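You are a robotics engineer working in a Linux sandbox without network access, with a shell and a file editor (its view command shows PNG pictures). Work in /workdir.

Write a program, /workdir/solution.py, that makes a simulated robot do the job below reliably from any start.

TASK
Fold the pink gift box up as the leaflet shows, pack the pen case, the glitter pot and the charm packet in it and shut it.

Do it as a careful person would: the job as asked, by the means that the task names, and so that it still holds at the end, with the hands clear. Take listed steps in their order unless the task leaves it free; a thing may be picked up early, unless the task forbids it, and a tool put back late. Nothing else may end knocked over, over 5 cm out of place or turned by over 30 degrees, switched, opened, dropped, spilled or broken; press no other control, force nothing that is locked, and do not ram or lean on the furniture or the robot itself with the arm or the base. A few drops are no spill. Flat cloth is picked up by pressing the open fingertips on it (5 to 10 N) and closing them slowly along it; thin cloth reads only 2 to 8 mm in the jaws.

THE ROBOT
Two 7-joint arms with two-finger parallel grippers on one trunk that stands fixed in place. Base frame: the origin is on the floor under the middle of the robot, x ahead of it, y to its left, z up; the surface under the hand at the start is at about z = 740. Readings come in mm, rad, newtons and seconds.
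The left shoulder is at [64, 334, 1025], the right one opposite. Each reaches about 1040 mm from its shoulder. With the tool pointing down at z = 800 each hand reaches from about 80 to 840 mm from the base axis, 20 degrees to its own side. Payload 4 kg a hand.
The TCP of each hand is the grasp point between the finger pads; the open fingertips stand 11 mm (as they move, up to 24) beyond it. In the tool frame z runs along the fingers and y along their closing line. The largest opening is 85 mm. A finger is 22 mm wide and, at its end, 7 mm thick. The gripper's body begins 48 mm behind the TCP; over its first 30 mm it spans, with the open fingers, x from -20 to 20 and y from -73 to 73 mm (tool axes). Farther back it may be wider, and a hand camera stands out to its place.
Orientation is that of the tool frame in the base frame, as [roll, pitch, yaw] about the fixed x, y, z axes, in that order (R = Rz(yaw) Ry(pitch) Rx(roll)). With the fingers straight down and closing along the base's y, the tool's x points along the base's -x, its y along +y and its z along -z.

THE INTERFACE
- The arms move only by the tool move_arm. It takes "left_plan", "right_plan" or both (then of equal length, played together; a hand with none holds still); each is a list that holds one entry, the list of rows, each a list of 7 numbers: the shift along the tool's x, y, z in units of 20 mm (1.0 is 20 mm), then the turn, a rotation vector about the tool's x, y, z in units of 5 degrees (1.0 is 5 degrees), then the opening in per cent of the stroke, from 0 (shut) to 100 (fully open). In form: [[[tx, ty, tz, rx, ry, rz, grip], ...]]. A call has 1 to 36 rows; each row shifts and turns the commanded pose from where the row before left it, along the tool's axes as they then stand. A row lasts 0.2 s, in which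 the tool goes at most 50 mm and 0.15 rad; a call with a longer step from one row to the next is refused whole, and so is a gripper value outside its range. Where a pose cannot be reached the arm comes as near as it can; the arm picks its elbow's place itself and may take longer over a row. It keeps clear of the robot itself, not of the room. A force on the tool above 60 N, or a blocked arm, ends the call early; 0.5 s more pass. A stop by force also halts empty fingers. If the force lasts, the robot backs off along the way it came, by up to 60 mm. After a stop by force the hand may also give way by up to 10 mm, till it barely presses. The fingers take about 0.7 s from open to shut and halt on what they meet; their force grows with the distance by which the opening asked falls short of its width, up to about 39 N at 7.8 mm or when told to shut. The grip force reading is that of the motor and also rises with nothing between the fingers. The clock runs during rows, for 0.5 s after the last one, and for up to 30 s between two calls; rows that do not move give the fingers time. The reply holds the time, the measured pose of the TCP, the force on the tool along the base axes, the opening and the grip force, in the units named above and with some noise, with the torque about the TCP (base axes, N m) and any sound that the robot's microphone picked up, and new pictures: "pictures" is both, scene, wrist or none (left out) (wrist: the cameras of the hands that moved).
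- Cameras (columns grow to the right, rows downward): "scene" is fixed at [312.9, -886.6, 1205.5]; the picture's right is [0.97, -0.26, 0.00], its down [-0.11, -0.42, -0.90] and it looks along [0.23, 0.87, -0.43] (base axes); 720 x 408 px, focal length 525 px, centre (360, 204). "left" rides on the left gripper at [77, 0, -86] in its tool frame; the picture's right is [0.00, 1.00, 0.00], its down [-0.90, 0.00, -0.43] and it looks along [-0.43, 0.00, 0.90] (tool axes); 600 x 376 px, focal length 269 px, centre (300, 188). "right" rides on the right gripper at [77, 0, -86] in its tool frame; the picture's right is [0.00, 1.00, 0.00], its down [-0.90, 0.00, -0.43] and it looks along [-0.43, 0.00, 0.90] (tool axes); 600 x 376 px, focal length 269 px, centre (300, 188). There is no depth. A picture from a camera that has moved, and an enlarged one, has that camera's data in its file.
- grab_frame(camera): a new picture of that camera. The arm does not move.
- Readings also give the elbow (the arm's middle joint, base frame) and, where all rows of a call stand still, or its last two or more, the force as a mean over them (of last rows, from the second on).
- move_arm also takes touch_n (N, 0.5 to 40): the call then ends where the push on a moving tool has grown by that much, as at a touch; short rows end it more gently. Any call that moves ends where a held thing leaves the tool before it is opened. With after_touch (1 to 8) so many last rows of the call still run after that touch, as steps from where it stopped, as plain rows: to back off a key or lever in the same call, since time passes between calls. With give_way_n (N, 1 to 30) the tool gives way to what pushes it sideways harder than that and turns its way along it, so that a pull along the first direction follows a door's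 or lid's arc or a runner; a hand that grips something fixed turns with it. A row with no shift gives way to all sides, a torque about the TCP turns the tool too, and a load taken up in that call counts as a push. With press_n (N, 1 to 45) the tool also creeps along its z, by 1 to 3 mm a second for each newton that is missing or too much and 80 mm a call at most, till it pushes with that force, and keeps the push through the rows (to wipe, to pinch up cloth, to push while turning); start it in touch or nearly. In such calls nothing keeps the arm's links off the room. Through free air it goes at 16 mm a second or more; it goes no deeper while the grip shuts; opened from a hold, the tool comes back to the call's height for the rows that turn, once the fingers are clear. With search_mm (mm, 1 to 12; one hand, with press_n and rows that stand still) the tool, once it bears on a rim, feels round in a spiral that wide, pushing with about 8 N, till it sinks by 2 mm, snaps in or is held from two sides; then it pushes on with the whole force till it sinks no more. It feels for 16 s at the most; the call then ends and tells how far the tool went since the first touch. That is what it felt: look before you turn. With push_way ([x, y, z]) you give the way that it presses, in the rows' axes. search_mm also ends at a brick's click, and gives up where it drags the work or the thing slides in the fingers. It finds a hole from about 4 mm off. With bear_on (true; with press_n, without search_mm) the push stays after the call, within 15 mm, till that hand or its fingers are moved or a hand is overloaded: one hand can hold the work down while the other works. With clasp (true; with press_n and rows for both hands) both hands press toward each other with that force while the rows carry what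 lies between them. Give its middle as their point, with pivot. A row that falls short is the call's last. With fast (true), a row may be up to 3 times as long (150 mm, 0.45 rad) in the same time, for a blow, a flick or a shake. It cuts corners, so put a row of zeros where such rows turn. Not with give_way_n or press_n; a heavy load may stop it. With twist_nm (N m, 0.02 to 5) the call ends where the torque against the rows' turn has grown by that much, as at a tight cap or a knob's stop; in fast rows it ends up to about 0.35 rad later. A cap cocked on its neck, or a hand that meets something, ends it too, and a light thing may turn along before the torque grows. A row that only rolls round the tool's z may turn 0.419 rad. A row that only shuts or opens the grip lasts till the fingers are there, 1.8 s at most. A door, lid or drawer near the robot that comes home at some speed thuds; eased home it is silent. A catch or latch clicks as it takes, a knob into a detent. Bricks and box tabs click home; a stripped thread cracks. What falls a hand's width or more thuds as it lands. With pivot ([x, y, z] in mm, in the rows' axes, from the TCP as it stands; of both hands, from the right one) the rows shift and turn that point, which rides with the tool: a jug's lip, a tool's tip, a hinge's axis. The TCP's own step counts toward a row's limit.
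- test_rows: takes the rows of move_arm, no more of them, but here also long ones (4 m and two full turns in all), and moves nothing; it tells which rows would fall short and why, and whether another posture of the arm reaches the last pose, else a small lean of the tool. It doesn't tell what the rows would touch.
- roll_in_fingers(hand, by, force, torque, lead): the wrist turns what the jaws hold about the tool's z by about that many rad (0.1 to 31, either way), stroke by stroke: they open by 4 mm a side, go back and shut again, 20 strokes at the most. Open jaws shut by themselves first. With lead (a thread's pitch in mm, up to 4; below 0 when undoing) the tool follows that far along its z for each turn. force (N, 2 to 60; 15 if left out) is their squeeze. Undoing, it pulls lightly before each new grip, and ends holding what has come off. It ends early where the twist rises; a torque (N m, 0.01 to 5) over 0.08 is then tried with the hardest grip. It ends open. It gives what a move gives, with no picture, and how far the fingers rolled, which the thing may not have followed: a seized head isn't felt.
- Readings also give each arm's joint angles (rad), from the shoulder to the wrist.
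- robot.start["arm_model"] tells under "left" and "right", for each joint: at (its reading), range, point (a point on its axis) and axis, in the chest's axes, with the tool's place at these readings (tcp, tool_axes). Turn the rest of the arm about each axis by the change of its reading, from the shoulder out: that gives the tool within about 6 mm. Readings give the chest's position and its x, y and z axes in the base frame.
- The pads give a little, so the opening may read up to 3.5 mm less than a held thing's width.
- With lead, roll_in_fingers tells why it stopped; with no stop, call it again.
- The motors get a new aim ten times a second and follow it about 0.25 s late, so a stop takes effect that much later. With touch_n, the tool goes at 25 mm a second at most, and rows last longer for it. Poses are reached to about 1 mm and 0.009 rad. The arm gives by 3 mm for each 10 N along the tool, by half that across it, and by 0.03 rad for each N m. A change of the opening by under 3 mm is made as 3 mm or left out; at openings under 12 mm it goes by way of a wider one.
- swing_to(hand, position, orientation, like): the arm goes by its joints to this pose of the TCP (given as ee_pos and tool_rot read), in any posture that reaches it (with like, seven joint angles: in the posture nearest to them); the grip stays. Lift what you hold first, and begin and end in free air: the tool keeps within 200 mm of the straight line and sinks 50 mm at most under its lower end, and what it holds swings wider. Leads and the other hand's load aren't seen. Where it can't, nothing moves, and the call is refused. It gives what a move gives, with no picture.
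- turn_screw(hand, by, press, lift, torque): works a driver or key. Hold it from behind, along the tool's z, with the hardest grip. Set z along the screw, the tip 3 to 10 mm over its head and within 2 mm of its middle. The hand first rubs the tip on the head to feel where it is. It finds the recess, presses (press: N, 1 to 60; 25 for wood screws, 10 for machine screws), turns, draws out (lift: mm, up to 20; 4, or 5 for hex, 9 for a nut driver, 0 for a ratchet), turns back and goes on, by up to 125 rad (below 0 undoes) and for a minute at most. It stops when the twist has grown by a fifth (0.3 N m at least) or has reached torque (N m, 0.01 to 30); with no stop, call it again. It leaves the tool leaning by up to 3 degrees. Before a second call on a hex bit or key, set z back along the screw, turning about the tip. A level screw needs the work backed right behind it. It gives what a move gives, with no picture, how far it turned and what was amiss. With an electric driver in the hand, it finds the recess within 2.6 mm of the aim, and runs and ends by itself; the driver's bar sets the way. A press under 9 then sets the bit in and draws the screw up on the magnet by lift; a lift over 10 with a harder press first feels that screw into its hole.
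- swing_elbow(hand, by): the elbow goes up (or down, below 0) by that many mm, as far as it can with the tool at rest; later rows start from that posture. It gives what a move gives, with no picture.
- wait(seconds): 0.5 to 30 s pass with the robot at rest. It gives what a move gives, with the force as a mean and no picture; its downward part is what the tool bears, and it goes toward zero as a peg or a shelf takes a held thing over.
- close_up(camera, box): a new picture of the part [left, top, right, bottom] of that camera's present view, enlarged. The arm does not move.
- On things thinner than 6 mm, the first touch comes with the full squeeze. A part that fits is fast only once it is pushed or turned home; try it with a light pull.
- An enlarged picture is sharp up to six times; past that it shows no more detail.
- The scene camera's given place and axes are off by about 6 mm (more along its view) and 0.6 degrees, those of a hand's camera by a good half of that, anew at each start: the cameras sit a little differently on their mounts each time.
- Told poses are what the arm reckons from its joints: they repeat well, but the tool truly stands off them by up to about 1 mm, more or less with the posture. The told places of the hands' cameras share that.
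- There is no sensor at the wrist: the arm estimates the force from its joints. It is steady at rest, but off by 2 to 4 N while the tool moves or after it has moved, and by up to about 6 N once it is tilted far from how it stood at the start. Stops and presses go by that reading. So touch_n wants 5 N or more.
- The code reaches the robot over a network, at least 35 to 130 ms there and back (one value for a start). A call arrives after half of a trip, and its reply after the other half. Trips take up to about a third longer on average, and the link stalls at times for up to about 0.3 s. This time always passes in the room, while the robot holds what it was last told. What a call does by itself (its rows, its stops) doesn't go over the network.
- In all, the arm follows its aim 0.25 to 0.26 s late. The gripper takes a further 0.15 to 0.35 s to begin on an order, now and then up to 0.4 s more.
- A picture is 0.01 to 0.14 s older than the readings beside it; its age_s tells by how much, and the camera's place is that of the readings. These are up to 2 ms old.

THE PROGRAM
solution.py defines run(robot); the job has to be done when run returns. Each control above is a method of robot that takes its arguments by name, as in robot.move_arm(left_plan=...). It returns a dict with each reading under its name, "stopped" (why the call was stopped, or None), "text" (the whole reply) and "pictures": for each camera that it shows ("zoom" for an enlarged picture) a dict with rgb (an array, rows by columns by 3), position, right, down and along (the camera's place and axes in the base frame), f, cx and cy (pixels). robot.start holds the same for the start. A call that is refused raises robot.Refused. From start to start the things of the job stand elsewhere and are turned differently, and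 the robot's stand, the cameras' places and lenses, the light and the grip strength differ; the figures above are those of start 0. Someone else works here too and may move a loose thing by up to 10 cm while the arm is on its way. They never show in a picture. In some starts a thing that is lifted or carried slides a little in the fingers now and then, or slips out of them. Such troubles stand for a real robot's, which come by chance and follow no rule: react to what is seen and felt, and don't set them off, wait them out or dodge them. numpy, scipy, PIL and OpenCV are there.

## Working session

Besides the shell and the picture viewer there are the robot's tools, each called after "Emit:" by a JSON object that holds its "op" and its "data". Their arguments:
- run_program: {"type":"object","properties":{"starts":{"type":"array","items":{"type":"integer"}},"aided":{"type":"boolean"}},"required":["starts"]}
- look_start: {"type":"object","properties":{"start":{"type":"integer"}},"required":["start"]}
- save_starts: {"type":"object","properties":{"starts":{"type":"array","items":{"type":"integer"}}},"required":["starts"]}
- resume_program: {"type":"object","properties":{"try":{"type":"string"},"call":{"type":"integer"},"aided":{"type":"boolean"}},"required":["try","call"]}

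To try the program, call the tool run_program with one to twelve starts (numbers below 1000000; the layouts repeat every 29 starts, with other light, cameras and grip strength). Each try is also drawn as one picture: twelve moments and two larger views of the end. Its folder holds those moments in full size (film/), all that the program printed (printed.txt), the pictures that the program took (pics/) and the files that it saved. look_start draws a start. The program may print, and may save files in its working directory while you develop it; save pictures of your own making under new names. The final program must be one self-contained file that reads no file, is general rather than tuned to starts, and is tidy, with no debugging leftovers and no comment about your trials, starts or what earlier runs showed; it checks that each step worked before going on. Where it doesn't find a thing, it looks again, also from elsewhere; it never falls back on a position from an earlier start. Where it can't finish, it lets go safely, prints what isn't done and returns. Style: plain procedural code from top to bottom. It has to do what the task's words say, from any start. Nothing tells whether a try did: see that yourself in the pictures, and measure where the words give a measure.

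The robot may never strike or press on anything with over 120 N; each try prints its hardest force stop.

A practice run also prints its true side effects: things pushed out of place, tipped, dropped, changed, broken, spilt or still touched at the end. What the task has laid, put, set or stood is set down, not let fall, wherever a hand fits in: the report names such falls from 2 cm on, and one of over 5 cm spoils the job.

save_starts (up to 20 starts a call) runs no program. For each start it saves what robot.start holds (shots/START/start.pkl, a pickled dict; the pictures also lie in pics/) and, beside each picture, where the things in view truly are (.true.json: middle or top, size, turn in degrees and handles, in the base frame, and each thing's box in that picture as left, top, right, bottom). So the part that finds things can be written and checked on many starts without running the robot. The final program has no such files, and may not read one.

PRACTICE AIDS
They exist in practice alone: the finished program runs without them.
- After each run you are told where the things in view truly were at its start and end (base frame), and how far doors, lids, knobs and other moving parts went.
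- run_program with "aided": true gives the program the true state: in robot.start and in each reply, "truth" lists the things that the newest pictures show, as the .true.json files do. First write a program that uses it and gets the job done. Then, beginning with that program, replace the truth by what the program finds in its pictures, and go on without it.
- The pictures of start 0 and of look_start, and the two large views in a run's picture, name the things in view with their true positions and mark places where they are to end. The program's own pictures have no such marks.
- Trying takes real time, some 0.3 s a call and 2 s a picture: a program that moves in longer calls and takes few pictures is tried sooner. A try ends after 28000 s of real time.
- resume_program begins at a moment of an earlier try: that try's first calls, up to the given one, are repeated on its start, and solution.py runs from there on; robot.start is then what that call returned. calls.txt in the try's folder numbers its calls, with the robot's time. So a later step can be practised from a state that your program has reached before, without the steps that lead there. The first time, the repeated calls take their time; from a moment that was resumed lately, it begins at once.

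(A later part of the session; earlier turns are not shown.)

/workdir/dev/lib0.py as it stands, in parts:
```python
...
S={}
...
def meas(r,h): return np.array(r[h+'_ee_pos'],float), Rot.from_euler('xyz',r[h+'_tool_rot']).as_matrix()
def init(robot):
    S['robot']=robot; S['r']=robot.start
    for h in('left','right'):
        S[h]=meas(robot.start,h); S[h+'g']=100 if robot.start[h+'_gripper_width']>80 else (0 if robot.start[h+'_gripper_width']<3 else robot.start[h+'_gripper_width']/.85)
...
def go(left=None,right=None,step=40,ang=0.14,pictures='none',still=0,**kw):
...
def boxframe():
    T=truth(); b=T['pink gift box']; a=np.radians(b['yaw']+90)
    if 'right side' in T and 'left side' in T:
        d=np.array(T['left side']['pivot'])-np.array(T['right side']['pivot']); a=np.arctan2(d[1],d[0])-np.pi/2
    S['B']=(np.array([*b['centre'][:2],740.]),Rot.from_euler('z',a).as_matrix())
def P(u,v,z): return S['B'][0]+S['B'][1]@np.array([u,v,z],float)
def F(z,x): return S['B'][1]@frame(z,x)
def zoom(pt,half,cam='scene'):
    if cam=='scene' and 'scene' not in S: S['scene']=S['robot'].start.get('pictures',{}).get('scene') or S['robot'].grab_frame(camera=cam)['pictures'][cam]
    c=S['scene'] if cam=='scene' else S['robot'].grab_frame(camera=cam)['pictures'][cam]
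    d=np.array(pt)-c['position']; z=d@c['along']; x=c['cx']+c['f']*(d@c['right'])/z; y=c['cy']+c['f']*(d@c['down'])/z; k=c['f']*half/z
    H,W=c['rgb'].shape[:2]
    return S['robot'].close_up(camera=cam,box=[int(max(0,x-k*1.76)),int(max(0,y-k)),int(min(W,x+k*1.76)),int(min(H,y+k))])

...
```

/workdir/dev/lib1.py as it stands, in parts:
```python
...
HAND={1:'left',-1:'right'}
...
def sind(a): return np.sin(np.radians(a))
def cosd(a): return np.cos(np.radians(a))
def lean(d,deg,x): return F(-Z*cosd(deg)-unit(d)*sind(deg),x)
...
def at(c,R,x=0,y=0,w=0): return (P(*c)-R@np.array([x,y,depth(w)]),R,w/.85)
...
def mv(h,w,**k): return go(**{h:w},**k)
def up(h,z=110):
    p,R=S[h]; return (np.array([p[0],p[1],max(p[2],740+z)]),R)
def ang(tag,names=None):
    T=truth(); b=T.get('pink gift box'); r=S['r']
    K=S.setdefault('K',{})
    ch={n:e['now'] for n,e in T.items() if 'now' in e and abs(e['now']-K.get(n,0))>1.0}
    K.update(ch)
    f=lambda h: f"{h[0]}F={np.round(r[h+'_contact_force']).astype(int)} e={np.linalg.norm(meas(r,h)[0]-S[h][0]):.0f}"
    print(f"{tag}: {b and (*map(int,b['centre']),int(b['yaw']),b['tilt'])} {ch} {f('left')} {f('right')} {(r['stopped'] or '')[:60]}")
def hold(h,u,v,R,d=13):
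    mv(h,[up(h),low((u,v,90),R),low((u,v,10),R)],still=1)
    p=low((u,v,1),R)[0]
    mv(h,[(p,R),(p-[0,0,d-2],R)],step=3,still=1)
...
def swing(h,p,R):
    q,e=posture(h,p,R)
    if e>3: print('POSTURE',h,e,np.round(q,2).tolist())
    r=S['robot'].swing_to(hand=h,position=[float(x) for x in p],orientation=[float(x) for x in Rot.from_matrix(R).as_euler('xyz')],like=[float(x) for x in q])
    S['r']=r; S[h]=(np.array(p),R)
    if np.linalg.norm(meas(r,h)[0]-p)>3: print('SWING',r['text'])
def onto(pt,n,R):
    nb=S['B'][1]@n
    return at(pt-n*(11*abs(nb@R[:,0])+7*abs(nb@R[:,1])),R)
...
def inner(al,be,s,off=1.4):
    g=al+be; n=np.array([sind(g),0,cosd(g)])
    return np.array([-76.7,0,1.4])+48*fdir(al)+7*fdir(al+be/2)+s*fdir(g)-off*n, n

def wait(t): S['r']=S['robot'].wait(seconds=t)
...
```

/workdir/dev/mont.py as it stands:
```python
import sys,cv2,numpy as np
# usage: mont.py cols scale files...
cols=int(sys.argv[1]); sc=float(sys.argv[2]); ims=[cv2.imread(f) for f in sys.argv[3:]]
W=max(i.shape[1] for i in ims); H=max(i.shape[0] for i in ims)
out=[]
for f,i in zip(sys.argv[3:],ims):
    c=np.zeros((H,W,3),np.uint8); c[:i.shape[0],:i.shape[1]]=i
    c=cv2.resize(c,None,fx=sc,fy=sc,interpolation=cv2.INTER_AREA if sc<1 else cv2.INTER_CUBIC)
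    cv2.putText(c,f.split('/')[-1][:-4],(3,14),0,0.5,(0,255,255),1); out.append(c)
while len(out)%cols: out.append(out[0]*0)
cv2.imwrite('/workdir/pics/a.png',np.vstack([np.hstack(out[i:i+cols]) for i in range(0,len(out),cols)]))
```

Emit:
{"op": "resume_program", "data": {"try": "015_start12", "call": 44, "aided": true}}

```text
start 12: the program ran to its end; ended at 200 s after 25 calls; force stops 0; side effects: order box is still touched; picture: runs/016_start12/film.png
truly, at the start (base frame, mm): pink gift box middle [439.0, -52.0, 741.0], turned -94.0 degrees; pen case middle [464.0, 223.0, 749.0], turned -73.0 degrees; pink gift box inside top [441.0, -52.0, 743.0], turned -94.0 degrees; glitter pot middle [401.0, -352.0, 750.0], turned -89.0 degrees; charm packet middle [472.0, -328.0, 749.0], turned -71.0 degrees; pink gift box left side middle [448.0, 63.0, 741.0], turned to 0.0 degrees (shut 90.0, open 0.0); pink gift box left back ear middle [547.0, 56.0, 741.0], turned to 0.0 degrees (shut 90.0, open 0.0); pink gift box left front ear middle [345.0, 70.0, 741.0], turned to -0.0 degrees (shut 90.0, open 0.0); pink gift box back wall middle [540.0, -60.0, 741.0], turned to -0.0 degrees (shut 90.0, open 0.0); pink gift box front wall middle [339.0, -45.0, 741.0], turned to -0.0 degrees (shut 90.0, open 0.0); pink gift box wall top middle [311.0, -43.0, 741.0], turned to -0.0 degrees (shut 90.0, open 0.0); pink gift box left lid wing middle [646.0, 38.0, 741.0], turned to 0.0 degrees (shut 90.0, open 0.0); pink gift box inner wall middle [284.0, -41.0, 741.0], turned to 0.0 degrees (shut 90.0, open 0.0); pink gift box lid middle [635.0, -67.0, 741.0], turned to 0.0 degrees (shut 90.0, open 0.0); pink gift box right back ear middle [531.0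, -175.0, 741.0], turned to 0.0 degrees (shut 90.0, open 0.0); pink gift box right side middle [431.0, -168.0, 741.0], turned to 0.0 degrees (shut 90.0, open 0.0)
truly, at the end (base frame, mm): pink gift box middle [444.0, -55.0, 741.0], turned -96.0 degrees; pen case middle [464.0, 223.0, 749.0], turned -73.0 degrees; pink gift box inside top [446.0, -55.0, 743.0], turned -96.0 degrees; glitter pot middle [401.0, -352.0, 750.0], turned -89.0 degrees; charm packet middle [472.0, -328.0, 749.0], turned -71.0 degrees; pink gift box right back ear middle [515.0, -128.0, 766.0], turned to 80.4 degrees (shut 90.0, open 0.0); pink gift box back wall middle [544.0, -65.0, 741.0], turned to 0.2 degrees (shut 90.0, open 0.0); pink gift box inner wall middle [356.0, -46.0, 797.0], turned to 68.5 degrees (shut 90.0, open 0.0); pink gift box left back ear middle [523.0, 3.0, 766.0], turned to 90.5 degrees (shut 90.0, open 0.0); pink gift box right side middle [435.0, -147.0, 766.0], turned to 87.8 degrees (shut 90.0, open 0.0); pink gift box wall top middle [337.0, -44.0, 782.0], turned to 29.7 degrees (shut 90.0, open 0.0); pink gift box front wall middle [352.0, -46.0, 760.0], turned to 50.3 degrees (shut 90.0, open 0.0); pink gift box left side middle [453.0, 37.0, 766.0], turned to 87.9 degrees (shut 90.0, open 0.0); pink gift box left front ear middle [375.0, 15.0, 767.0], turned to 85.5 degrees (shut 90.0, open 0.0); pink gift box right front ear middle [363.0, -111.0, 767.0], turned to 85.4 degrees (shut 90.0, open 0.0); pink gift box lid middle [639.0, -74.0, 742.0], turned to -0.1 degrees (shut 90.0, open 0.0)
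truly, parts that move: pink gift box left side turns from 90 (shut) to 0 (open) degrees: 0 at the start, 0 to 158.1 on the way, 87.9 at the end; pink gift box left back ear turns from 90 (shut) to 0 (open) degrees: 0 at the start, -69.8 to 154 on the way, 90.5 at the end; pink gift box left front ear turns from 90 (shut) to 0 (open) degrees: -0 at the start, -69.9 to 128.4 on the way, 85.5 at the end; pink gift box back wall turns from 90 (shut) to 0 (open) degrees: -0 at the start, -0 to 0.2 on the way, 0.2 at the end; pink gift box front wall turns from 90 (shut) to 0 (open) degrees: -0 at the start, -0.1 to 91.6 on the way, 50.3 at the end; pink gift box wall top turns from 90 (shut) to 0 (open) degrees: -0 at the start, -0 to 58.3 on the way, 29.7 at the end; pink gift box left lid wing turns from 90 (shut) to 0 (open) degrees: 0 at the start, 0 to 0 on the way, 0 at the end; pink gift box inner wall turns from 90 (shut) to 0 (open) degrees: 0 at the start, 0 to 121.5 on the way, 68.5 at the end
start: (441, -53, 741, -95, 0) {'left side': 86.7, 'right side': 85.8, 'left back ear': 90.6, 'right back ear': 80.9, 'left front ear': 73.1, 'right front ear': 65.8} lF=[2 0 1] e=0 rF=[ 0 -1  0] e=0 
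hold: (440, -56, 741, -95, 0) {'right side': 91.5} lF=[2 0 0] e=1 rF=[-5 -4 24] e=12 
bite: (442, -56, 741, -95, 0) {} lF=[-13   2   9] e=8 rF=[-2 -3 23] e=12 
pry: (445, -56, 741, -96, 0) {'inner wall': 17.5, 'wall top': 44.8} lF=[-8  4  7] e=5 rF=[ 2 -2 21] e=13 
rel: (445, -56, 741, -96, 0) {'inner wall': 3.9, 'right side': 90.3, 'wall top': 18.1} lF=[ 2 -1 -1] e=0 rF=[ 2 -2 21] e=13 
up: (445, -56, 741, -96, 0) {'inner wall': 10.0, 'wall top': 33.0, 'front wall': 79.8, 'right side': 75.3, 'left front ear': 87.2, 'right front ear': 86.4, 'left side': 79.8} lF=[1 1 1] e=1 rF=[ 2 -2 22] e=13 
over 60: (445, -56, 741, -96, 0) {'inner wall': 15.0, 'wall top': 40.9, 'front wall': 91.4, 'right side': 79.2, 'right front ear': 98.6, 'left front ear': 97.0} lF=[1 0 3] e=2 rF=[ 2 -2 22] e=13 
over 100: (445, -56, 741, -96, 0) {'inner wall': 39.8, 'wall top': 43.9, 'left front ear': 98.7, 'right side': 81.3, 'left side': 81.3} lF=[-3  3 11] e=6 rF=[ 2 -2 22] e=13 
over 130: (445, -56, 741, -96, 0) {'inner wall': 79.8, 'wall top': 37.3, 'right front ear': 93.6, 'left front ear': 93.6, 'right side': 83.1, 'left side': 83.0} lF=[-1  0 12] e=7 rF=[ 2 -2 22] e=13 
over 150: (445, -56, 741, -96, 0) {'inner wall': 92.5, 'front wall': 89.9, 'right front ear': 91.6, 'left front ear': 91.6} lF=[ 2  1 14] e=10 rF=[ 2 -2 21] e=13 
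over 165: (445, -56, 741, -96, 0) {'inner wall': 102.2, 'wall top': 40.5, 'front wall': 88.5, 'right front ear': 89.4, 'left front ear': 89.4, 'right side': 84.9, 'left side': 84.9} lF=[ 7  0 12] e=11 rF=[ 2 -2 21] e=13 
over 175: (445, -56, 741, -96, 0) {'inner wall': 108.5, 'wall top': 45.6, 'right side': 86.0, 'left side': 86.0} lF=[ 7 -1  9] e=10 rF=[ 1 -2 22] e=13 
over 182: (445, -56, 741, -96, 0) {'inner wall': 113.1, 'wall top': 51.9} lF=[6 0 7] e=8 rF=[ 1 -2 22] e=13 
over 190: (445, -56, 741, -96, 0) {'inner wall': 121.5, 'wall top': 55.6, 'front wall': 90.6, 'right side': 87.6, 'left side': 87.6} lF=[6 0 3] e=6 rF=[ 1 -2 22] e=13 
over 200: (444, -55, 741, -96, 0) {'wall top': 58.3} lF=[11 -1  2] e=9 rF=[ 0 -2 22] e=12 
rel: (444, -55, 741, -96, 0) {'inner wall': 68.5, 'wall top': 29.8, 'front wall': 50.3, 'right front ear': 85.4, 'left front ear': 85.5} lF=[ 1 -1  5] e=13 rF=[ 4 -1 22] e=14
```

```bash
cd /workdir && python3 dev/mont.py 2 0.7 $(ls runs/016_start12/pics/*zoom.png | tail -4)
```

```text
(no output)
```

View /workdir/pics/a.png

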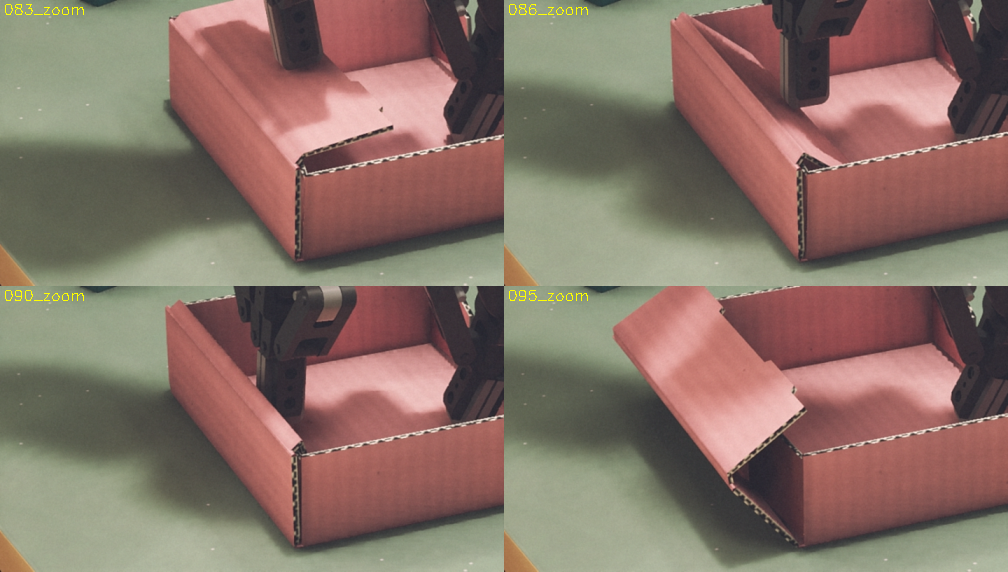

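```bash
cd /workdir && python3 - <<'EOF'
import pickle,json,numpy as np
np.set_printoptions(precision=2,suppress=True,linewidth=200)
st=pickle.load(open('shots/0/start.pkl','rb'))
for h in('left','right'):
    m=st['arm_model'][h]; print(h,np.array(m['range']).tolist()); print(np.array(m['point'])); print(m['tcp'])
for s in range(15):
    T={}
    for c in('scene','left','right'):
        for e in json.load(open(f'shots/{s}/pics/000_{c}.true.json'))['things']: T[e['name']]=e
    b=T['pink gift box']; a=np.radians(b['yaw']+90); R=np.array([[np.cos(a),np.sin(a)],[-np.sin(a),np.cos(a)]])
    o=f"{s}: box {b['centre']} yaw {b['yaw']+90:.0f} "
    for n in('pen case','glitter pot','charm packet'):
        if n in T: o+=f"| {n[:3]} {np.array(T[n]['centre'][:2]).astype(int)} uv={(R@(np.array(T[n]['centre'][:2])-b['centre'][:2])).astype(int)} y={T[n]['yaw']:.0f}"
    st=pickle.load(open(f'shots/{s}/start.pkl','rb'))
    print(o, np.array(st['chest position']).round(0), [k for k in T if 'pink' not in k and k not in('pen case','glitter pot','charm packet')])
EOF
```

```text
left [[-3.05433, 3.05433], [-2.19911, 2.19911], [-3.05433, 3.05433], [0.03491, 2.53073], [-3.05433, 3.05433], [-2.04204, 2.04204], [-3.05433, 3.05433]]
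[[  60.   330.  -128.4]
 [  63.7  333.9    0. ]
 [ 129.1  280.8  192.9]
 [ 185.2  218.9  386.1]
 [ 310.    59.3  336.9]
 [ 375.8  -19.9  311.7]
 [ 375.7  -20.   144.3]]
[375.8, -20.0, 2.2]
right [[-3.05433, 3.05433], [-2.19911, 2.19911], [-3.05433, 3.05433], [0.03491, 2.53073], [-3.05433, 3.05433], [-2.04204, 2.04204], [-3.05433, 3.05433]]
[[  60.  -330.  -128.4]
 [  62.  -335.     0. ]
 [ 124.1 -316.6  200.3]
 [ 187.1 -287.2  399. ]
 [ 356.9 -402.3  361.8]
 [ 441.7 -463.3  343.8]
 [ 441.9 -463.2  176.3]]
[442.0, -463.3, 34.3]
0: box [453.0, -145.0, 741.0] yaw -14 | pen [521 144] uv=[ -3 296] y=-24| gli [ 384 -390] uv=[  -7 -254] y=-68| cha [ 494 -411] uv=[ 104 -248] y=-113 [  -0.    0. 1025.] []
1: box [554.0, -119.0, 741.0] yaw -36 | pen [566 242] uv=[-202  299] y=111| gli [ 425 -336] uv=[  23 -251] y=-88| cha [ 525 -341] uv=[ 107 -196] y=-82 [  -0.   -0. 1025.] []
2: box [547.0, -166.0, 741.0] yaw 30 | pen [506 144] uv=[119 288] y=-78| gli [ 423 -399] uv=[-223 -139] y=-92| cha [ 538 -403] uv=[-126 -200] y=-88 [   0.    0. 1025.] []
3: box [399.0, -90.0, 741.0] yaw 6 | pen [470 241] uv=[105 321] y=104| gli [ 359 -302] uv=[ -61 -206] y=-95| cha [ 428 -294] uv=[   7 -205] y=-98 [   0.   -0. 1025.] ['folded purple t-shirt']
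4: box [472.0, 29.0, 741.0] yaw 17 | pen [482 355] uv=[104 308] y=-17| gli [ 391 -180] uv=[-138 -176] y=-102| cha [ 504 -225] uv=[ -43 -252] y=-102 [  -0.   -0. 1025.] []
5: box [438.0, 44.0, 741.0] yaw 12 | pen [439 346] uv=[ 63 295] y=-63| gli [ 320 -188] uv=[-163 -202] y=-91| cha [ 454 -182] uv=[ -31 -224] y=-114 [  -0.    0. 1025.] []
6: box [594.0, 44.0, 741.0] yaw -24 | pen [573 338] uv=[-138  260] y=-44| gli [ 467 -228] uv=[  -5 -300] y=-118| cha [ 594 -262] uv=[ 124 -279] y=-88 [   0.   -0. 1025.] []
7: box [502.0, -21.0, 741.0] yaw -31 | pen [375 339] uv=[-294  243] y=111| gli [ 402 -236] uv=[  25 -235] y=-114| cha [ 480 -255] uv=[ 101 -211] y=-58 [  -0.    0. 1025.] []
8: box [469.0, -149.0, 741.0] yaw -19 | pen [497 142] uv=[-68 284] y=52| gli [ 380 -391] uv=[  -5 -257] y=-57| cha [ 473 -405] uv=[  87 -240] y=-92 [  -0.   -0. 1025.] ['folded purple t-shirt']
9: box [450.0, 100.0, 741.0] yaw 36 | pen [421 348] uv=[122 217] y=-72| gli [ 417 -193] uv=[-198 -217] y=-94| cha [ 542 -189] uv=[ -95 -287] y=-79 [  -0.   -0. 1025.] []
10: box [450.0, 78.0, 741.0] yaw -15 | pen [478 390] uv=[-53 308] y=-48| gli [ 395 -187] uv=[  15 -270] y=-80| cha [ 491 -214] uv=[ 115 -271] y=-99 [  -0.    0. 1025.] []
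11: box [394.0, -50.0, 741.0] yaw -11 | pen [343 191] uv=[-96 226] y=-143| gli [ 369 -388] uv=[  39 -336] y=-101| cha [ 449 -416] uv=[ 123 -348] y=-107 [   0.    0. 1025.] ['folded purple t-shirt']
12: box [439.0, -52.0, 741.0] yaw -4 | pen [464 223] uv=[  5 276] y=-73| gli [ 401 -352] uv=[ -16 -301] y=-89| cha [ 472 -328] uv=[  52 -273] y=-71 [  -0.    0. 1025.] []
13: box [433.0, 1.0, 741.0] yaw -13 | pen [350 359] uv=[-161  330] y=175| gli [ 336 -205] uv=[ -48 -222] y=-76| cha [ 428 -223] uv=[  45 -219] y=-77 [  -0.   -0. 1025.] ['folded purple t-shirt']
14: box [401.0, 5.0, 741.0] yaw -10 | pen [432 288] uv=[-18 284] y=-160| gli [ 368 -254] uv=[  12 -260] y=-70| cha [ 469 -225] uv=[ 106 -214] y=-103 [  -0.    0. 1025.] []
```

```bash
cd /workdir && python3 dev/mont.py 4 0.42 $(for i in 1 2 3 4 5 6 7 8 9 10 11 13; do echo shots/$i/pics/000_scene.png; done)
```

```text
(no output)
```

View /workdir/pics/a.png

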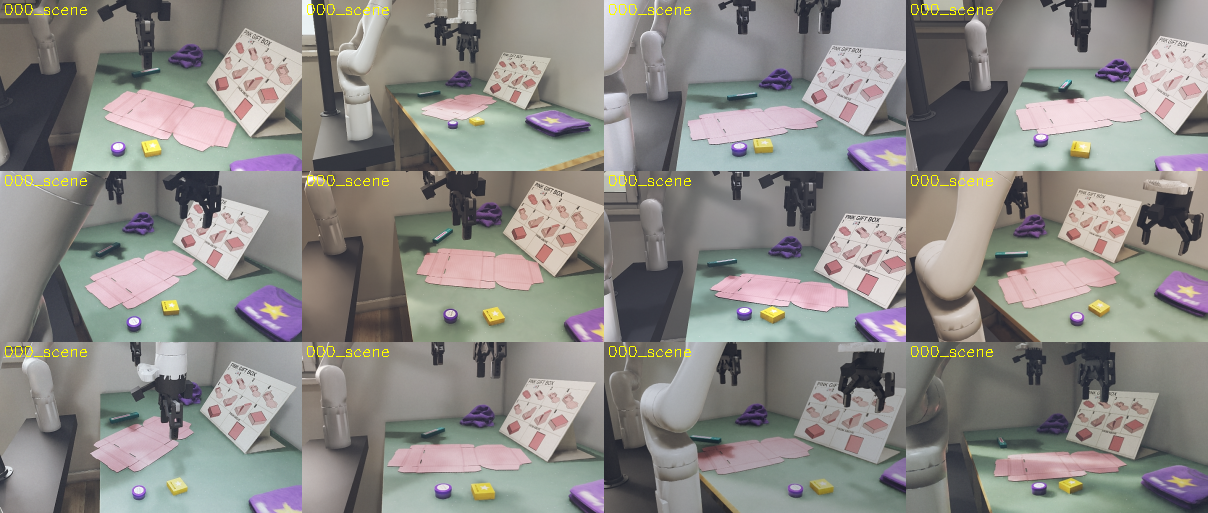

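```bash
cd /workdir && cat dev/rect.py; cat > dev/top.py <<'EOF'
import sys,pickle,numpy as np,cv2
def top(c,x0=200,x1=1100,y0=-600,y1=600,k=0.3,z=740):
    X,Y=np.meshgrid(np.arange(x1,x0,-1/k),np.arange(y1,y0,-1/k),indexing='ij')
    d=np.stack([X,Y,0*X+z],-1)-c['position']; zz=d@np.array(c['along'])
    u=c['cx']+c['f']*(d@np.array(c['right']))/zz; v=c['cy']+c['f']*(d@np.array(c['down']))/zz
    im=cv2.remap(c['rgb'][...,::-1].copy(),u.astype('f4'),v.astype('f4'),cv2.INTER_LINEAR)
    for x in range(200,1100,100): cv2.line(im,(0,int((x1-x)*k)),(8 if x!=800 else 400,int((x1-x)*k)),(0,255,255),1)
    for y in (0,): cv2.line(im,(int((y1-y)*k),0),(int((y1-y)*k),400),(0,255,255),1)
    return im
if __name__=='__main__':
    ims=[top(pickle.load(open(f'shots/{s}/start.pkl','rb'))['pictures']['scene']) for s in (0,1,3,4,5,6,9,11,14)]
    cv2.imwrite('pics/a.png',np.vstack([np.hstack(ims[i:i+3]) for i in (0,3,6)]))
EOF
python3 dev/top.py
```

```text
import cv2,json,numpy as np
def rect(f,c,a,ur,vr,z=743,s=4):
    im=cv2.imread(f+'.png'); J=json.load(open(f+'.json'))
    u,v=np.meshgrid(np.arange(ur[0],ur[1],1/s),np.arange(vr[1],vr[0],-1/s))
    X=np.stack([c[0]+u*np.cos(a)-v*np.sin(a),c[1]+u*np.sin(a)+v*np.cos(a),u*0+z],-1)-J['position']
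    d=X@J['along']; x=J['cx']+J['f']*(X@J['right'])/d-.5; y=J['cy']+J['f']*(X@J['down'])/d-.5
    o=cv2.remap(im,x.astype('f4'),y.astype('f4'),cv2.INTER_CUBIC)
    for k in range(ur[0],ur[1],10):
        cv2.line(o,(int((k-ur[0])*s),0),(int((k-ur[0])*s),8),(0,255,255))
        if k%50==0: cv2.putText(o,str(k),(int((k-ur[0])*s)-10,22),0,.4,(0,255,255))
    return o
if __name__=='__main__':
    a=np.radians(-14.4)
    A=rect('runs/003_start0/pics/002_zoom',(453,-145),a,(-190,10),(-150,150))
    B=rect('runs/003_start0/pics/003_zoom',(453,-145),a,(60,320),(-150,150))
    cv2.imwrite('pics/a.png',np.hstack([A,B]))
```

View /workdir/pics/a.png

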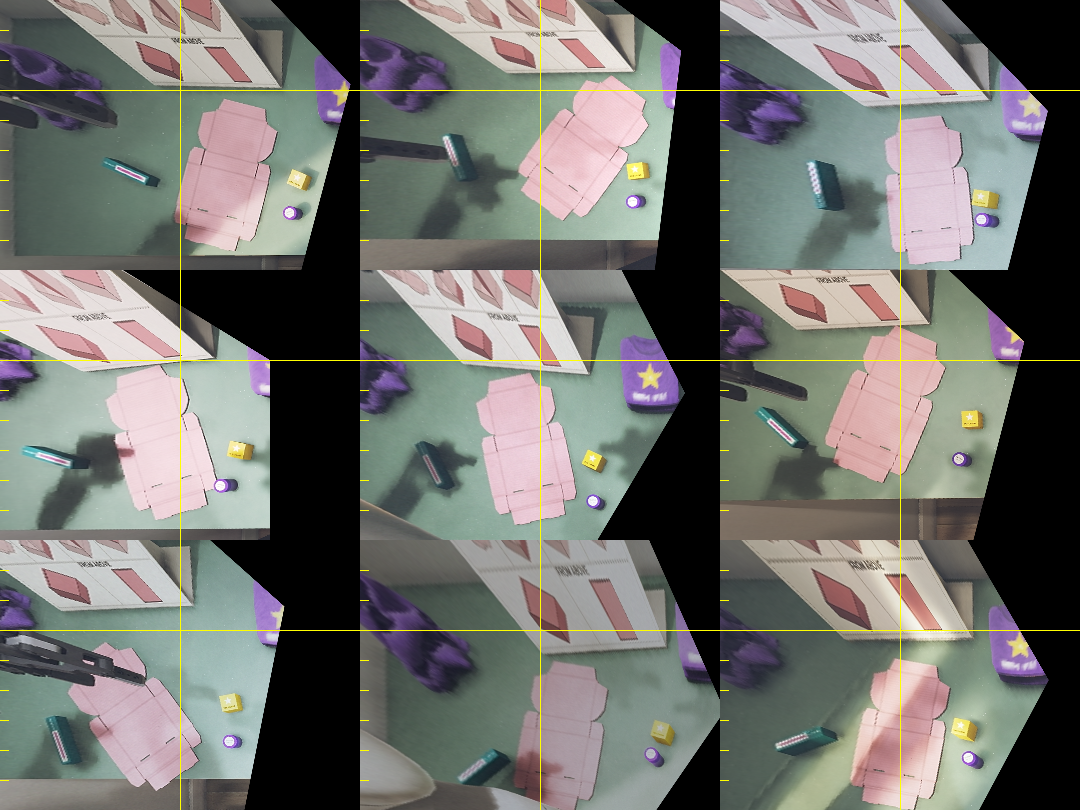

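```bash
cd /workdir
cat > dev/lib2.py <<'EOF'
SG={'left':1,'right':-1}
def outw(h,deg=0): s=SG[h]; return lean(s*V,deg,s*V)
def park(h):
    s=SG[h]; p,R=S[h]
    mv(h,[(p-15*R[:,2],R),(p-15*R[:,2]+[0,0,100],R),(P(0,s*220,170),outw(h,10))])
def fold(h,hinge,out,L,top,dwell,R,bite=8.0):
    hinge=np.array(hinge,float); sx=11*np.sign(R[:,0]@S['B'][1]@-out)
    def pt(a,r): return at(hinge+r*(out*cosd(a)+Z*sind(a)),R,sx)
    mv(h,[up(h),at(hinge+out*(L+5)+Z*80,R,sx),at(hinge+out*(L+5)+Z*8,R,sx)],still=1)
    mv(h,[at(hinge+out*(L+5)-Z*2,R,sx),at(hinge+out*(L-bite)-Z*2,R,sx)],step=4,still=1)
    ang('bite')
    mv(h,[pt(a,L-bite*(1-(a/65)**2*.5)) for a in np.linspace(0,65,18)],step=10); ang('pry')
    mv(h,[pt(a,np.interp(a,[65,90],[L-4,L-10])) for a in np.linspace(70,90,5)],step=10); ang('90')
    w=[at(hinge+1.4*Z+(L-10)*(out*cosd(a)+Z*sind(a))+1.4*(out*sind(a)-Z*cosd(a)),R,sx) for a in np.linspace(98,top,10)]
    mv(h,w,step=12); wait(dwell); ang('swept')
    mv(h,w[::-1]+[at(hinge+out*30+Z*(L-5),R,sx),at(hinge+out*30+Z*80,R,sx)],step=15); ang('rel')
def ear3(s,e,end,dwell):
    h=HAND[s]; R=outw(h)
    c=np.array([e*73.2,s*91.6,14.])
    pt=lambda a,r=40: c+r*(e*U*cosd(a)-s*V*sind(a))
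    mv(h,[up(h),at(pt(-75,48)+Z*60,R),at(pt(-75,48),R)])
    mv(h,[at(pt(a),R) for a in np.linspace(-60,end,16)],step=15); wait(dwell); ang(f'ear{s,e}')
    mv(h,[at(pt(a),R) for a in np.linspace(end-15,45,6)]+[at(pt(45)+Z*60,R)],step=20); ang('rel')
EOF
cat > dev/e9.py <<'EOF'
def run(robot):
    init(robot); boxframe()
    for s in (1,-1): swing(HAND[s],P(0,s*220,220),outw(HAND[s],10))
    go(left=[(*S['left'],0)],right=[(*S['right'],0)],pictures='both',still=4)
    for s in (-1,1):
        o=HAND[-s]; h=HAND[s]
        hold(o,0,-s*25,outw(o,20),19); boxframe(); ang('hold'); print(meas(S['r'],o)[0])
        fold(h,(0,s*91.6,0),s*V,48,175,12,outw(h)); print(meas(S['r'],o)[0]); boxframe()
        ear3(s,-1,142,7); ear3(s,1,138,7); print(meas(S['r'],o)[0])
        park(h); park(o)
    go(left=[S['left']],right=[S['right']],pictures='both'); ang('end'); zoom(P(0,0,20),110)
    print(np.round(S['r']['left_joint angles'],2).tolist(),np.round(S['r']['right_joint angles'],2).tolist())
EOF
cat dev/lib0.py dev/lib1.py dev/lib2.py dev/e9.py > solution.py
```

```text
(no output)
```

Emit:
{"op": "run_program", "data": {"starts": [12], "aided": true}}

```text
start 12: the program ran to its end; ended at 163 s after 43 calls; force stops 0; side effects: none; picture: runs/017_start12/film.png
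truly, at the start (base frame, mm): pink gift box middle [439.0, -52.0, 741.0], turned -94.0 degrees; pen case middle [464.0, 223.0, 749.0], turned -73.0 degrees; pink gift box inside top [441.0, -52.0, 743.0], turned -94.0 degrees; glitter pot middle [401.0, -352.0, 750.0], turned -89.0 degrees; charm packet middle [472.0, -328.0, 749.0], turned -71.0 degrees; pink gift box left side middle [448.0, 63.0, 741.0], turned to 0.0 degrees (shut 90.0, open 0.0); pink gift box left back ear middle [547.0, 56.0, 741.0], turned to 0.0 degrees (shut 90.0, open 0.0); pink gift box left front ear middle [345.0, 70.0, 741.0], turned to -0.0 degrees (shut 90.0, open 0.0); pink gift box back wall middle [540.0, -60.0, 741.0], turned to -0.0 degrees (shut 90.0, open 0.0); pink gift box front wall middle [339.0, -45.0, 741.0], turned to -0.0 degrees (shut 90.0, open 0.0); pink gift box wall top middle [311.0, -43.0, 741.0], turned to -0.0 degrees (shut 90.0, open 0.0); pink gift box left lid wing middle [646.0, 38.0, 741.0], turned to 0.0 degrees (shut 90.0, open 0.0); pink gift box inner wall middle [284.0, -41.0, 741.0], turned to 0.0 degrees (shut 90.0, open 0.0); pink gift box lid middle [635.0, -67.0, 741.0], turned to 0.0 degrees (shut 90.0, open 0.0); pink gift box right back ear middle [531.0, -175.0, 741.0], turned to 0.0 degrees (shut 90.0, open 0.0); pink gift box right side middle [431.0, -168.0, 741.0], turned to 0.0 degrees (shut 90.0, open 0.0)
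truly, at the end (base frame, mm): pink gift box middle [442.0, -54.0, 741.0], turned -94.0 degrees; pen case middle [464.0, 223.0, 749.0], turned -73.0 degrees; pink gift box inside top [443.0, -54.0, 743.0], turned -94.0 degrees; glitter pot middle [401.0, -352.0, 750.0], turned -89.0 degrees; charm packet middle [472.0, -328.0, 749.0], turned -71.0 degrees; pink gift box right side middle [435.0, -146.0, 766.0], turned to 88.3 degrees (shut 90.0, open 0.0); pink gift box left side middle [449.0, 38.0, 766.0], turned to 88.5 degrees (shut 90.0, open 0.0); pink gift box right back ear middle [509.0, -124.0, 766.0], turned to 92.1 degrees (shut 90.0, open 0.0); pink gift box right front ear middle [366.0, -111.0, 766.0], turned to 94.0 degrees (shut 90.0, open 0.0); pink gift box left back ear middle [518.0, 6.0, 766.0], turned to 93.1 degrees (shut 90.0, open 0.0); pink gift box left front ear middle [376.0, 14.0, 766.0], turned to 95.9 degrees (shut 90.0, open 0.0); pink gift box right lid wing middle [633.0, -173.0, 742.0], turned to 0.0 degrees (shut 90.0, open 0.0); pink gift box left lid wing middle [648.0, 37.0, 742.0], turned to -0.0 degrees (shut 90.0, open 0.0); pink gift box front wall middle [341.0, -46.0, 742.0], turned to 0.1 degrees (shut 90.0, open 0.0); pink gift box back wall middle [542.0, -61.0, 742.0], turned to 0.1 degrees (shut 90.0, open 0.0); pink gift box wall top middle [314.0, -44.0, 742.0], turned to 0.5 degrees (shut 90.0, open 0.0)
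truly, parts that move: pink gift box left side turns from 90 (shut) to 0 (open) degrees: 0 at the start, 0 to 160.7 on the way, 88.5 at the end; pink gift box left back ear turns from 90 (shut) to 0 (open) degrees: 0 at the start, -78.3 to 157.4 on the way, 93.1 at the end; pink gift box left front ear turns from 90 (shut) to 0 (open) degrees: -0 at the start, -78.3 to 162.5 on the way, 95.9 at the end; pink gift box back wall turns from 90 (shut) to 0 (open) degrees: -0 at the start, -0 to 0.2 on the way, 0.1 at the end; pink gift box front wall turns from 90 (shut) to 0 (open) degrees: -0 at the start, -0 to 0.1 on the way, 0.1 at the end; pink gift box wall top turns from 90 (shut) to 0 (open) degrees: -0 at the start, -0 to 0.5 on the way, 0.5 at the end; pink gift box left lid wing turns from 90 (shut) to 0 (open) degrees: 0 at the start, 0 to 0 on the way, -0 at the end; pink gift box inner wall turns from 90 (shut) to 0 (open) degrees: 0 at the start, 0 to 0.1 on the way, 0.1 at the end
hold: (439, -52, 741, -94, 0) {} lF=[-4  8 37] e=19 rF=[ 0 -1  0] e=1 
[442.  -19.2 768.8]
bite: (439, -52, 741, -94, 0) {} lF=[-3  7 38] e=19 rF=[ -2 -16   7] e=9 
pry: (439, -52, 741, -94, 0) {'right side': 63.3} lF=[-3  7 38] e=19 rF=[ -2 -11   9] e=5 
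90: (439, -52, 741, -94, 0) {'right side': 91.2} lF=[-3  7 38] e=19 rF=[-2 -4  2] e=2 
swept: (440, -52, 741, -94, 0) {'right side': 161.1, 'right front ear': -78.9, 'right back ear': -78.9} lF=[-2  7 37] e=19 rF=[-4 -9 20] e=9 
rel: (440, -52, 741, -94, 0) {'right side': 96.2, 'right front ear': -45.1, 'right back ear': -45.1} lF=[-2  7 37] e=19 rF=[-1  1  0] e=0 
[442.8 -19.4 768.8]
ear(-1, -1): (440, -52, 741, -94, 0) {'right front ear': 159.6, 'right side': 88.6} lF=[-2  7 37] e=18 rF=[-1  0  1] e=0 
rel: (440, -52, 741, -94, 0) {'right front ear': 94.1} lF=[-2  7 38] e=18 rF=[ 0 -1  0] e=1 
ear(-1, 1): (441, -53, 741, -94, 0) {'right back ear': 156.1} lF=[-2  7 37] e=18 rF=[1 0 0] e=1 
rel: (441, -53, 741, -94, 0) {'right back ear': 92.1} lF=[-2  7 37] e=18 rF=[0 0 0] e=1 
[443.9 -19.8 768.6]
hold: (440, -52, 741, -94, 0) {} lF=[2 0 0] e=1 rF=[-8 -6 40] e=18 
[438.  -84.3 767.9]
bite: (440, -52, 741, -94, 0) {} lF=[ 1 10  8] e=7 rF=[-8 -6 42] e=18 
pry: (441, -52, 741, -94, 0) {'left side': 60.5} lF=[-1 10  7] e=5 rF=[-8 -6 42] e=18 
90: (441, -52, 741, -94, 0) {'left side': 88.7} lF=[0 6 2] e=2 rF=[-8 -6 42] e=18 
swept: (441, -52, 741, -94, 0) {'left side': 160.7, 'left front ear': -78.3, 'left back ear': -78.3} lF=[-2  9 17] e=9 rF=[-7 -6 41] e=18 
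rel: (441, -52, 741, -94, 0) {'left side': 96.0, 'left front ear': -44.7, 'left back ear': -44.7} lF=[-1 -1  2] e=0 rF=[-7 -6 41] e=18 
[439.  -84.5 768.1]
ear(1, -1): (442, -52, 741, -94, 0) {'left front ear': 162.1, 'left side': 89.2} lF=[0 0 0] e=1 rF=[-7 -5 41] e=18 
rel: (442, -52, 741, -94, 0) {'left front ear': 96.0} lF=[ 2  1 -1] e=0 rF=[-6 -5 41] e=18 
ear(1, 1): (442, -51, 741, -94, 0) {'left back ear': 157.3} lF=[2 0 0] e=1 rF=[-6 -5 41] e=18 
rel: (442, -51, 741, -94, 0) {'left back ear': 93.1} lF=[ 0 -1  0] e=0 rF=[-6 -5 41] e=18 
[440.  -83.9 768.2]
end: (442, -54, 741, -94, 0) {} lF=[ 1 -1  1] e=1 rF=[ 0 -1  0] e=1 
[0.31, 0.42, 0.06, 1.83, -0.25, 0.89, -1.59] [0.07, 0.31, 0.08, 2.0, -0.26, 0.84, -1.47]
```

```bash
cd /workdir && tail -2 runs/017_start12/calls.txt
cat > dev/e10.py <<'EOF'
def run(robot):
    init(robot); boxframe(); ang('start')
    hold('right',35,-35,outw('right',25),19); ang('hold')
    h='left'; R=F(-Z,U)
    swing(h,P(-170,10,160),R)
    mv(h,[S[h]],pictures='wrist'); boxframe()
    hinge=np.array([-128,10,0.]); out=-U; L=49; bite=8
    mv(h,[at(hinge+out*(L+5)+Z*80,R,11),at(hinge+out*(L+5)+Z*8,R,11)],still=1)
    mv(h,[at(hinge+out*(L+5)-Z*2,R,11),at(hinge+out*(L-bite)-Z*2,R,11)],step=4,still=1); ang('bite')
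    mv(h,[at(hinge+(L-bite*(1-(a/65)**2*.5))*(out*cosd(a)+Z*sind(a)),R,11) for a in np.linspace(0,65,18)],step=10); ang('pry'); boxframe()
    arc=lambda a,r: at((-76.7-r*cosd(a),10,1.4+r*sind(a)),R,11)
    for a0,a1 in((33,60),(64,90),(94,116)):
        mv(h,[arc(a,np.interp(a,[33,60],[79,77])) for a in np.linspace(a0,a1,7)],step=12); ang(f'up {a1}')
    zoom(P(-70,0,40),70)
    def roll(b,s=28):
        p,n=inner(91,b,s); return onto(p+10*V,n,R)
    for b0,b1 in ((65,100),(105,135),(140,160),(163,175),(178,186)):
        r=mv(h,[roll(b) for b in np.linspace(b0,b1,5)],step=15); ang(f'over {b1}')
        if b1 in (135,186): zoom(P(-70,0,40),70)
    p,R=S[h]; z=p[2]-764; print('tip z',z)
    for zz in (17,13,9,5):
        r=mv(h,[(np.array([p[0],p[1],764+zz]),R)],step=3,still=1); ang(f'down {zz}')
        if 'click' in r['text'] or r['left_contact_force'][2]>25: break
    zoom(P(-70,0,40),70)
    p,R=S[h]; mv(h,[(p+[20,0,0],R),(p+[20,0,90],R)],step=10); ang('rel'); zoom(P(-70,0,40),70)
EOF
cat dev/lib0.py dev/lib1.py dev/lib2.py dev/e10.py > solution.py
```

```text
42 162.4 s move_arm
43 162.5 s close_up
```

Emit:
{"op": "resume_program", "data": {"try": "017_start12", "call": 42, "aided": true}}

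```text
start 12: the program ran to its end; ended at 200 s after 25 calls; force stops 0; side effects: order box is still touched; picture: runs/018_start12/film.png
truly, at the start (base frame, mm): pink gift box middle [439.0, -52.0, 741.0], turned -94.0 degrees; pen case middle [464.0, 223.0, 749.0], turned -73.0 degrees; pink gift box inside top [441.0, -52.0, 743.0], turned -94.0 degrees; glitter pot middle [401.0, -352.0, 750.0], turned -89.0 degrees; charm packet middle [472.0, -328.0, 749.0], turned -71.0 degrees; pink gift box left side middle [448.0, 63.0, 741.0], turned to 0.0 degrees (shut 90.0, open 0.0); pink gift box left back ear middle [547.0, 56.0, 741.0], turned to 0.0 degrees (shut 90.0, open 0.0); pink gift box left front ear middle [345.0, 70.0, 741.0], turned to -0.0 degrees (shut 90.0, open 0.0); pink gift box back wall middle [540.0, -60.0, 741.0], turned to -0.0 degrees (shut 90.0, open 0.0); pink gift box front wall middle [339.0, -45.0, 741.0], turned to -0.0 degrees (shut 90.0, open 0.0); pink gift box wall top middle [311.0, -43.0, 741.0], turned to -0.0 degrees (shut 90.0, open 0.0); pink gift box left lid wing middle [646.0, 38.0, 741.0], turned to 0.0 degrees (shut 90.0, open 0.0); pink gift box inner wall middle [284.0, -41.0, 741.0], turned to 0.0 degrees (shut 90.0, open 0.0); pink gift box lid middle [635.0, -67.0, 741.0], turned to 0.0 degrees (shut 90.0, open 0.0); pink gift box right back ear middle [531.0, -175.0, 741.0], turned to 0.0 degrees (shut 90.0, open 0.0); pink gift box right side middle [431.0, -168.0, 741.0], turned to 0.0 degrees (shut 90.0, open 0.0)
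truly, at the end (base frame, mm): pink gift box middle [446.0, -52.0, 741.0], turned -95.0 degrees; pen case middle [464.0, 223.0, 749.0], turned -73.0 degrees; pink gift box inside top [448.0, -52.0, 743.0], turned -95.0 degrees; glitter pot middle [401.0, -352.0, 750.0], turned -89.0 degrees; charm packet middle [472.0, -328.0, 749.0], turned -71.0 degrees; pink gift box right back ear middle [513.0, -122.0, 765.0], turned to 92.0 degrees (shut 90.0, open 0.0); pink gift box right side middle [438.0, -143.0, 766.0], turned to 90.7 degrees (shut 90.0, open 0.0); pink gift box inner wall middle [360.0, -45.0, 800.0], turned to 33.6 degrees (shut 90.0, open 0.0); pink gift box back wall middle [546.0, -61.0, 741.0], turned to 0.2 degrees (shut 90.0, open 0.0); pink gift box wall top middle [341.0, -44.0, 782.0], turned to 57.0 degrees (shut 90.0, open 0.0); pink gift box right front ear middle [367.0, -108.0, 765.0], turned to 89.0 degrees (shut 90.0, open 0.0); pink gift box left front ear middle [378.0, 16.0, 765.0], turned to 89.0 degrees (shut 90.0, open 0.0); pink gift box front wall middle [354.0, -45.0, 760.0], turned to 51.4 degrees (shut 90.0, open 0.0); pink gift box left back ear middle [523.0, 6.0, 765.0], turned to 93.0 degrees (shut 90.0, open 0.0); pink gift box left side middle [453.0, 39.0, 766.0], turned to 90.7 degrees (shut 90.0, open 0.0); pink gift box lid middle [641.0, -68.0, 742.0], turned to -0.2 degrees (shut 90.0, open 0.0)
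truly, parts that move: pink gift box left side turns from 90 (shut) to 0 (open) degrees: 0 at the start, 0 to 160.7 on the way, 90.7 at the end; pink gift box left back ear turns from 90 (shut) to 0 (open) degrees: 0 at the start, -78.3 to 157.4 on the way, 93 at the end; pink gift box left front ear turns from 90 (shut) to 0 (open) degrees: -0 at the start, -78.3 to 162.5 on the way, 89 at the end; pink gift box back wall turns from 90 (shut) to 0 (open) degrees: -0 at the start, -0 to 0.2 on the way, 0.2 at the end; pink gift box front wall turns from 90 (shut) to 0 (open) degrees: -0 at the start, -0 to 90.7 on the way, 51.4 at the end; pink gift box wall top turns from 90 (shut) to 0 (open) degrees: -0 at the start, -0 to 98.6 on the way, 57 at the end; pink gift box left lid wing turns from 90 (shut) to 0 (open) degrees: 0 at the start, 0 to 0 on the way, -0 at the end; pink gift box inner wall turns from 90 (shut) to 0 (open) degrees: 0 at the start, 0 to 61.3 on the way, 33.6 at the end
start: (442, -54, 741, -94, 0) {'right side': 88.3, 'left side': 88.5, 'right back ear': 92.1, 'right front ear': 94.0, 'left back ear': 93.1, 'left front ear': 95.9} lF=[ 1 -1  1] e=0 rF=[ 0 -1  0] e=0 
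hold: (442, -54, 741, -94, 0) {} lF=[1 0 1] e=0 rF=[-8 -7 39] e=18 
bite: (443, -53, 741, -94, 0) {} lF=[-12   2   6] e=9 rF=[-6 -6 38] e=18 
pry: (446, -53, 741, -95, 0) {'inner wall': 17.5, 'wall top': 39.9, 'front wall': 3.2} lF=[-2  2  2] e=3 rF=[-3 -4 37] e=18 
up 60: (446, -53, 741, -95, 0) {'inner wall': 15.2, 'wall top': 47.8, 'front wall': 32.9} lF=[-2  0  1] e=1 rF=[-3 -5 38] e=18 
up 90: (446, -53, 741, -95, 0) {'front wall': 64.8} lF=[-2  1  4] e=1 rF=[-3 -4 37] e=18 
up 116: (446, -53, 741, -95, 0) {'inner wall': 13.3, 'wall top': 46.0, 'front wall': 90.7} lF=[-2  1  4] e=1 rF=[-3 -4 37] e=18 
over 100: (446, -52, 741, -95, 0) {'inner wall': 14.9, 'wall top': 73.2} lF=[-2  1  4] e=2 rF=[-3 -4 37] e=18 
over 135: (446, -52, 741, -95, 0) {'wall top': 97.1, 'right side': 90.5, 'left front ear': 93.8, 'left side': 90.5} lF=[-1  0  8] e=5 rF=[-3 -4 37] e=18 
over 160: (446, -52, 741, -95, 0) {'inner wall': 39.3, 'wall top': 98.6, 'left front ear': 92.6, 'right front ear': 92.6} lF=[3 0 7] e=7 rF=[-3 -4 37] e=18 
over 175: (446, -52, 741, -95, 0) {'inner wall': 57.4} lF=[6 0 6] e=8 rF=[-3 -4 37] e=18 
over 186: (446, -52, 741, -95, 0) {'inner wall': 59.1, 'left front ear': 90.0, 'right front ear': 89.8} lF=[11  0  8] e=12 rF=[-3 -4 37] e=18 
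tip z 19.581628485507167
down 17: (446, -52, 741, -95, 0) {'inner wall': 60.2, 'front wall': 88.9} lF=[10  1 11] e=13 rF=[-3 -4 37] e=18 
down 13: (446, -52, 741, -95, 0) {} lF=[12  0 12] e=15 rF=[-3 -4 37] e=18 
down 9: (446, -52, 741, -95, 0) {} lF=[12  0 12] e=16 rF=[-3 -4 37] e=18 
down 5: (446, -52, 741, -95, 0) {'inner wall': 61.3, 'wall top': 97.4} lF=[13  0 13] e=17 rF=[-3 -4 37] e=18 
rel: (446, -52, 741, -95, 0) {'inner wall': 33.6, 'wall top': 57.0, 'front wall': 51.4} lF=[ 1 -3  0] e=1 rF=[-3 -4 37] e=18
```

```bash
cd /workdir && grep -n "" runs/018_start12/calls.txt | sed -n 50,58p; cat > dev/e11.py <<'EOF'
def run(robot):
    init(robot); boxframe(); ang('start')
    h='left'
    def E(u,z,t): return at((u,10,z),lean(U,t,U),-11)
    arc=lambda d,r,t: E(-69.7+r*sind(d)+1.4*cosd(d),48.5-r*cosd(d)+1.4*sind(d),t)
    mv(h,[E(-45,60,0)]+[arc(d,np.interp(d,[30,90],[38,30]),np.interp(d,[30,90],[15,0])) for d in np.linspace(90,28,9)],step=15); ang('rolled')
    zoom(P(-70,0,40),70)
    for u in (-56,-62,-68,-72,-76,-80):
        r=mv(h,[E(u,15.5+(-52-u)*.15,15)],step=3,still=1); ang(f'push {u}')
        if r['left_contact_force'][0]>25: break
    zoom(P(-70,0,40),70)
    p,R=S[h]; mv(h,[(p+[25,0,0],R),(p+[25,0,90],R)],step=10); ang('rel'); zoom(P(-70,0,40),70)
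EOF
cat dev/lib0.py dev/lib1.py dev/lib2.py dev/e11.py > solution.py
```

```text
50:50 180.9 s move_arm
51:51 182.9 s move_arm
52:52 184.9 s move_arm
53:53 184.9 s close_up
54:54 186.5 s move_arm
55:55 188.1 s move_arm
56:56 188.1 s close_up
57:57 189.7 s move_arm
58:58 191.3 s move_arm
```

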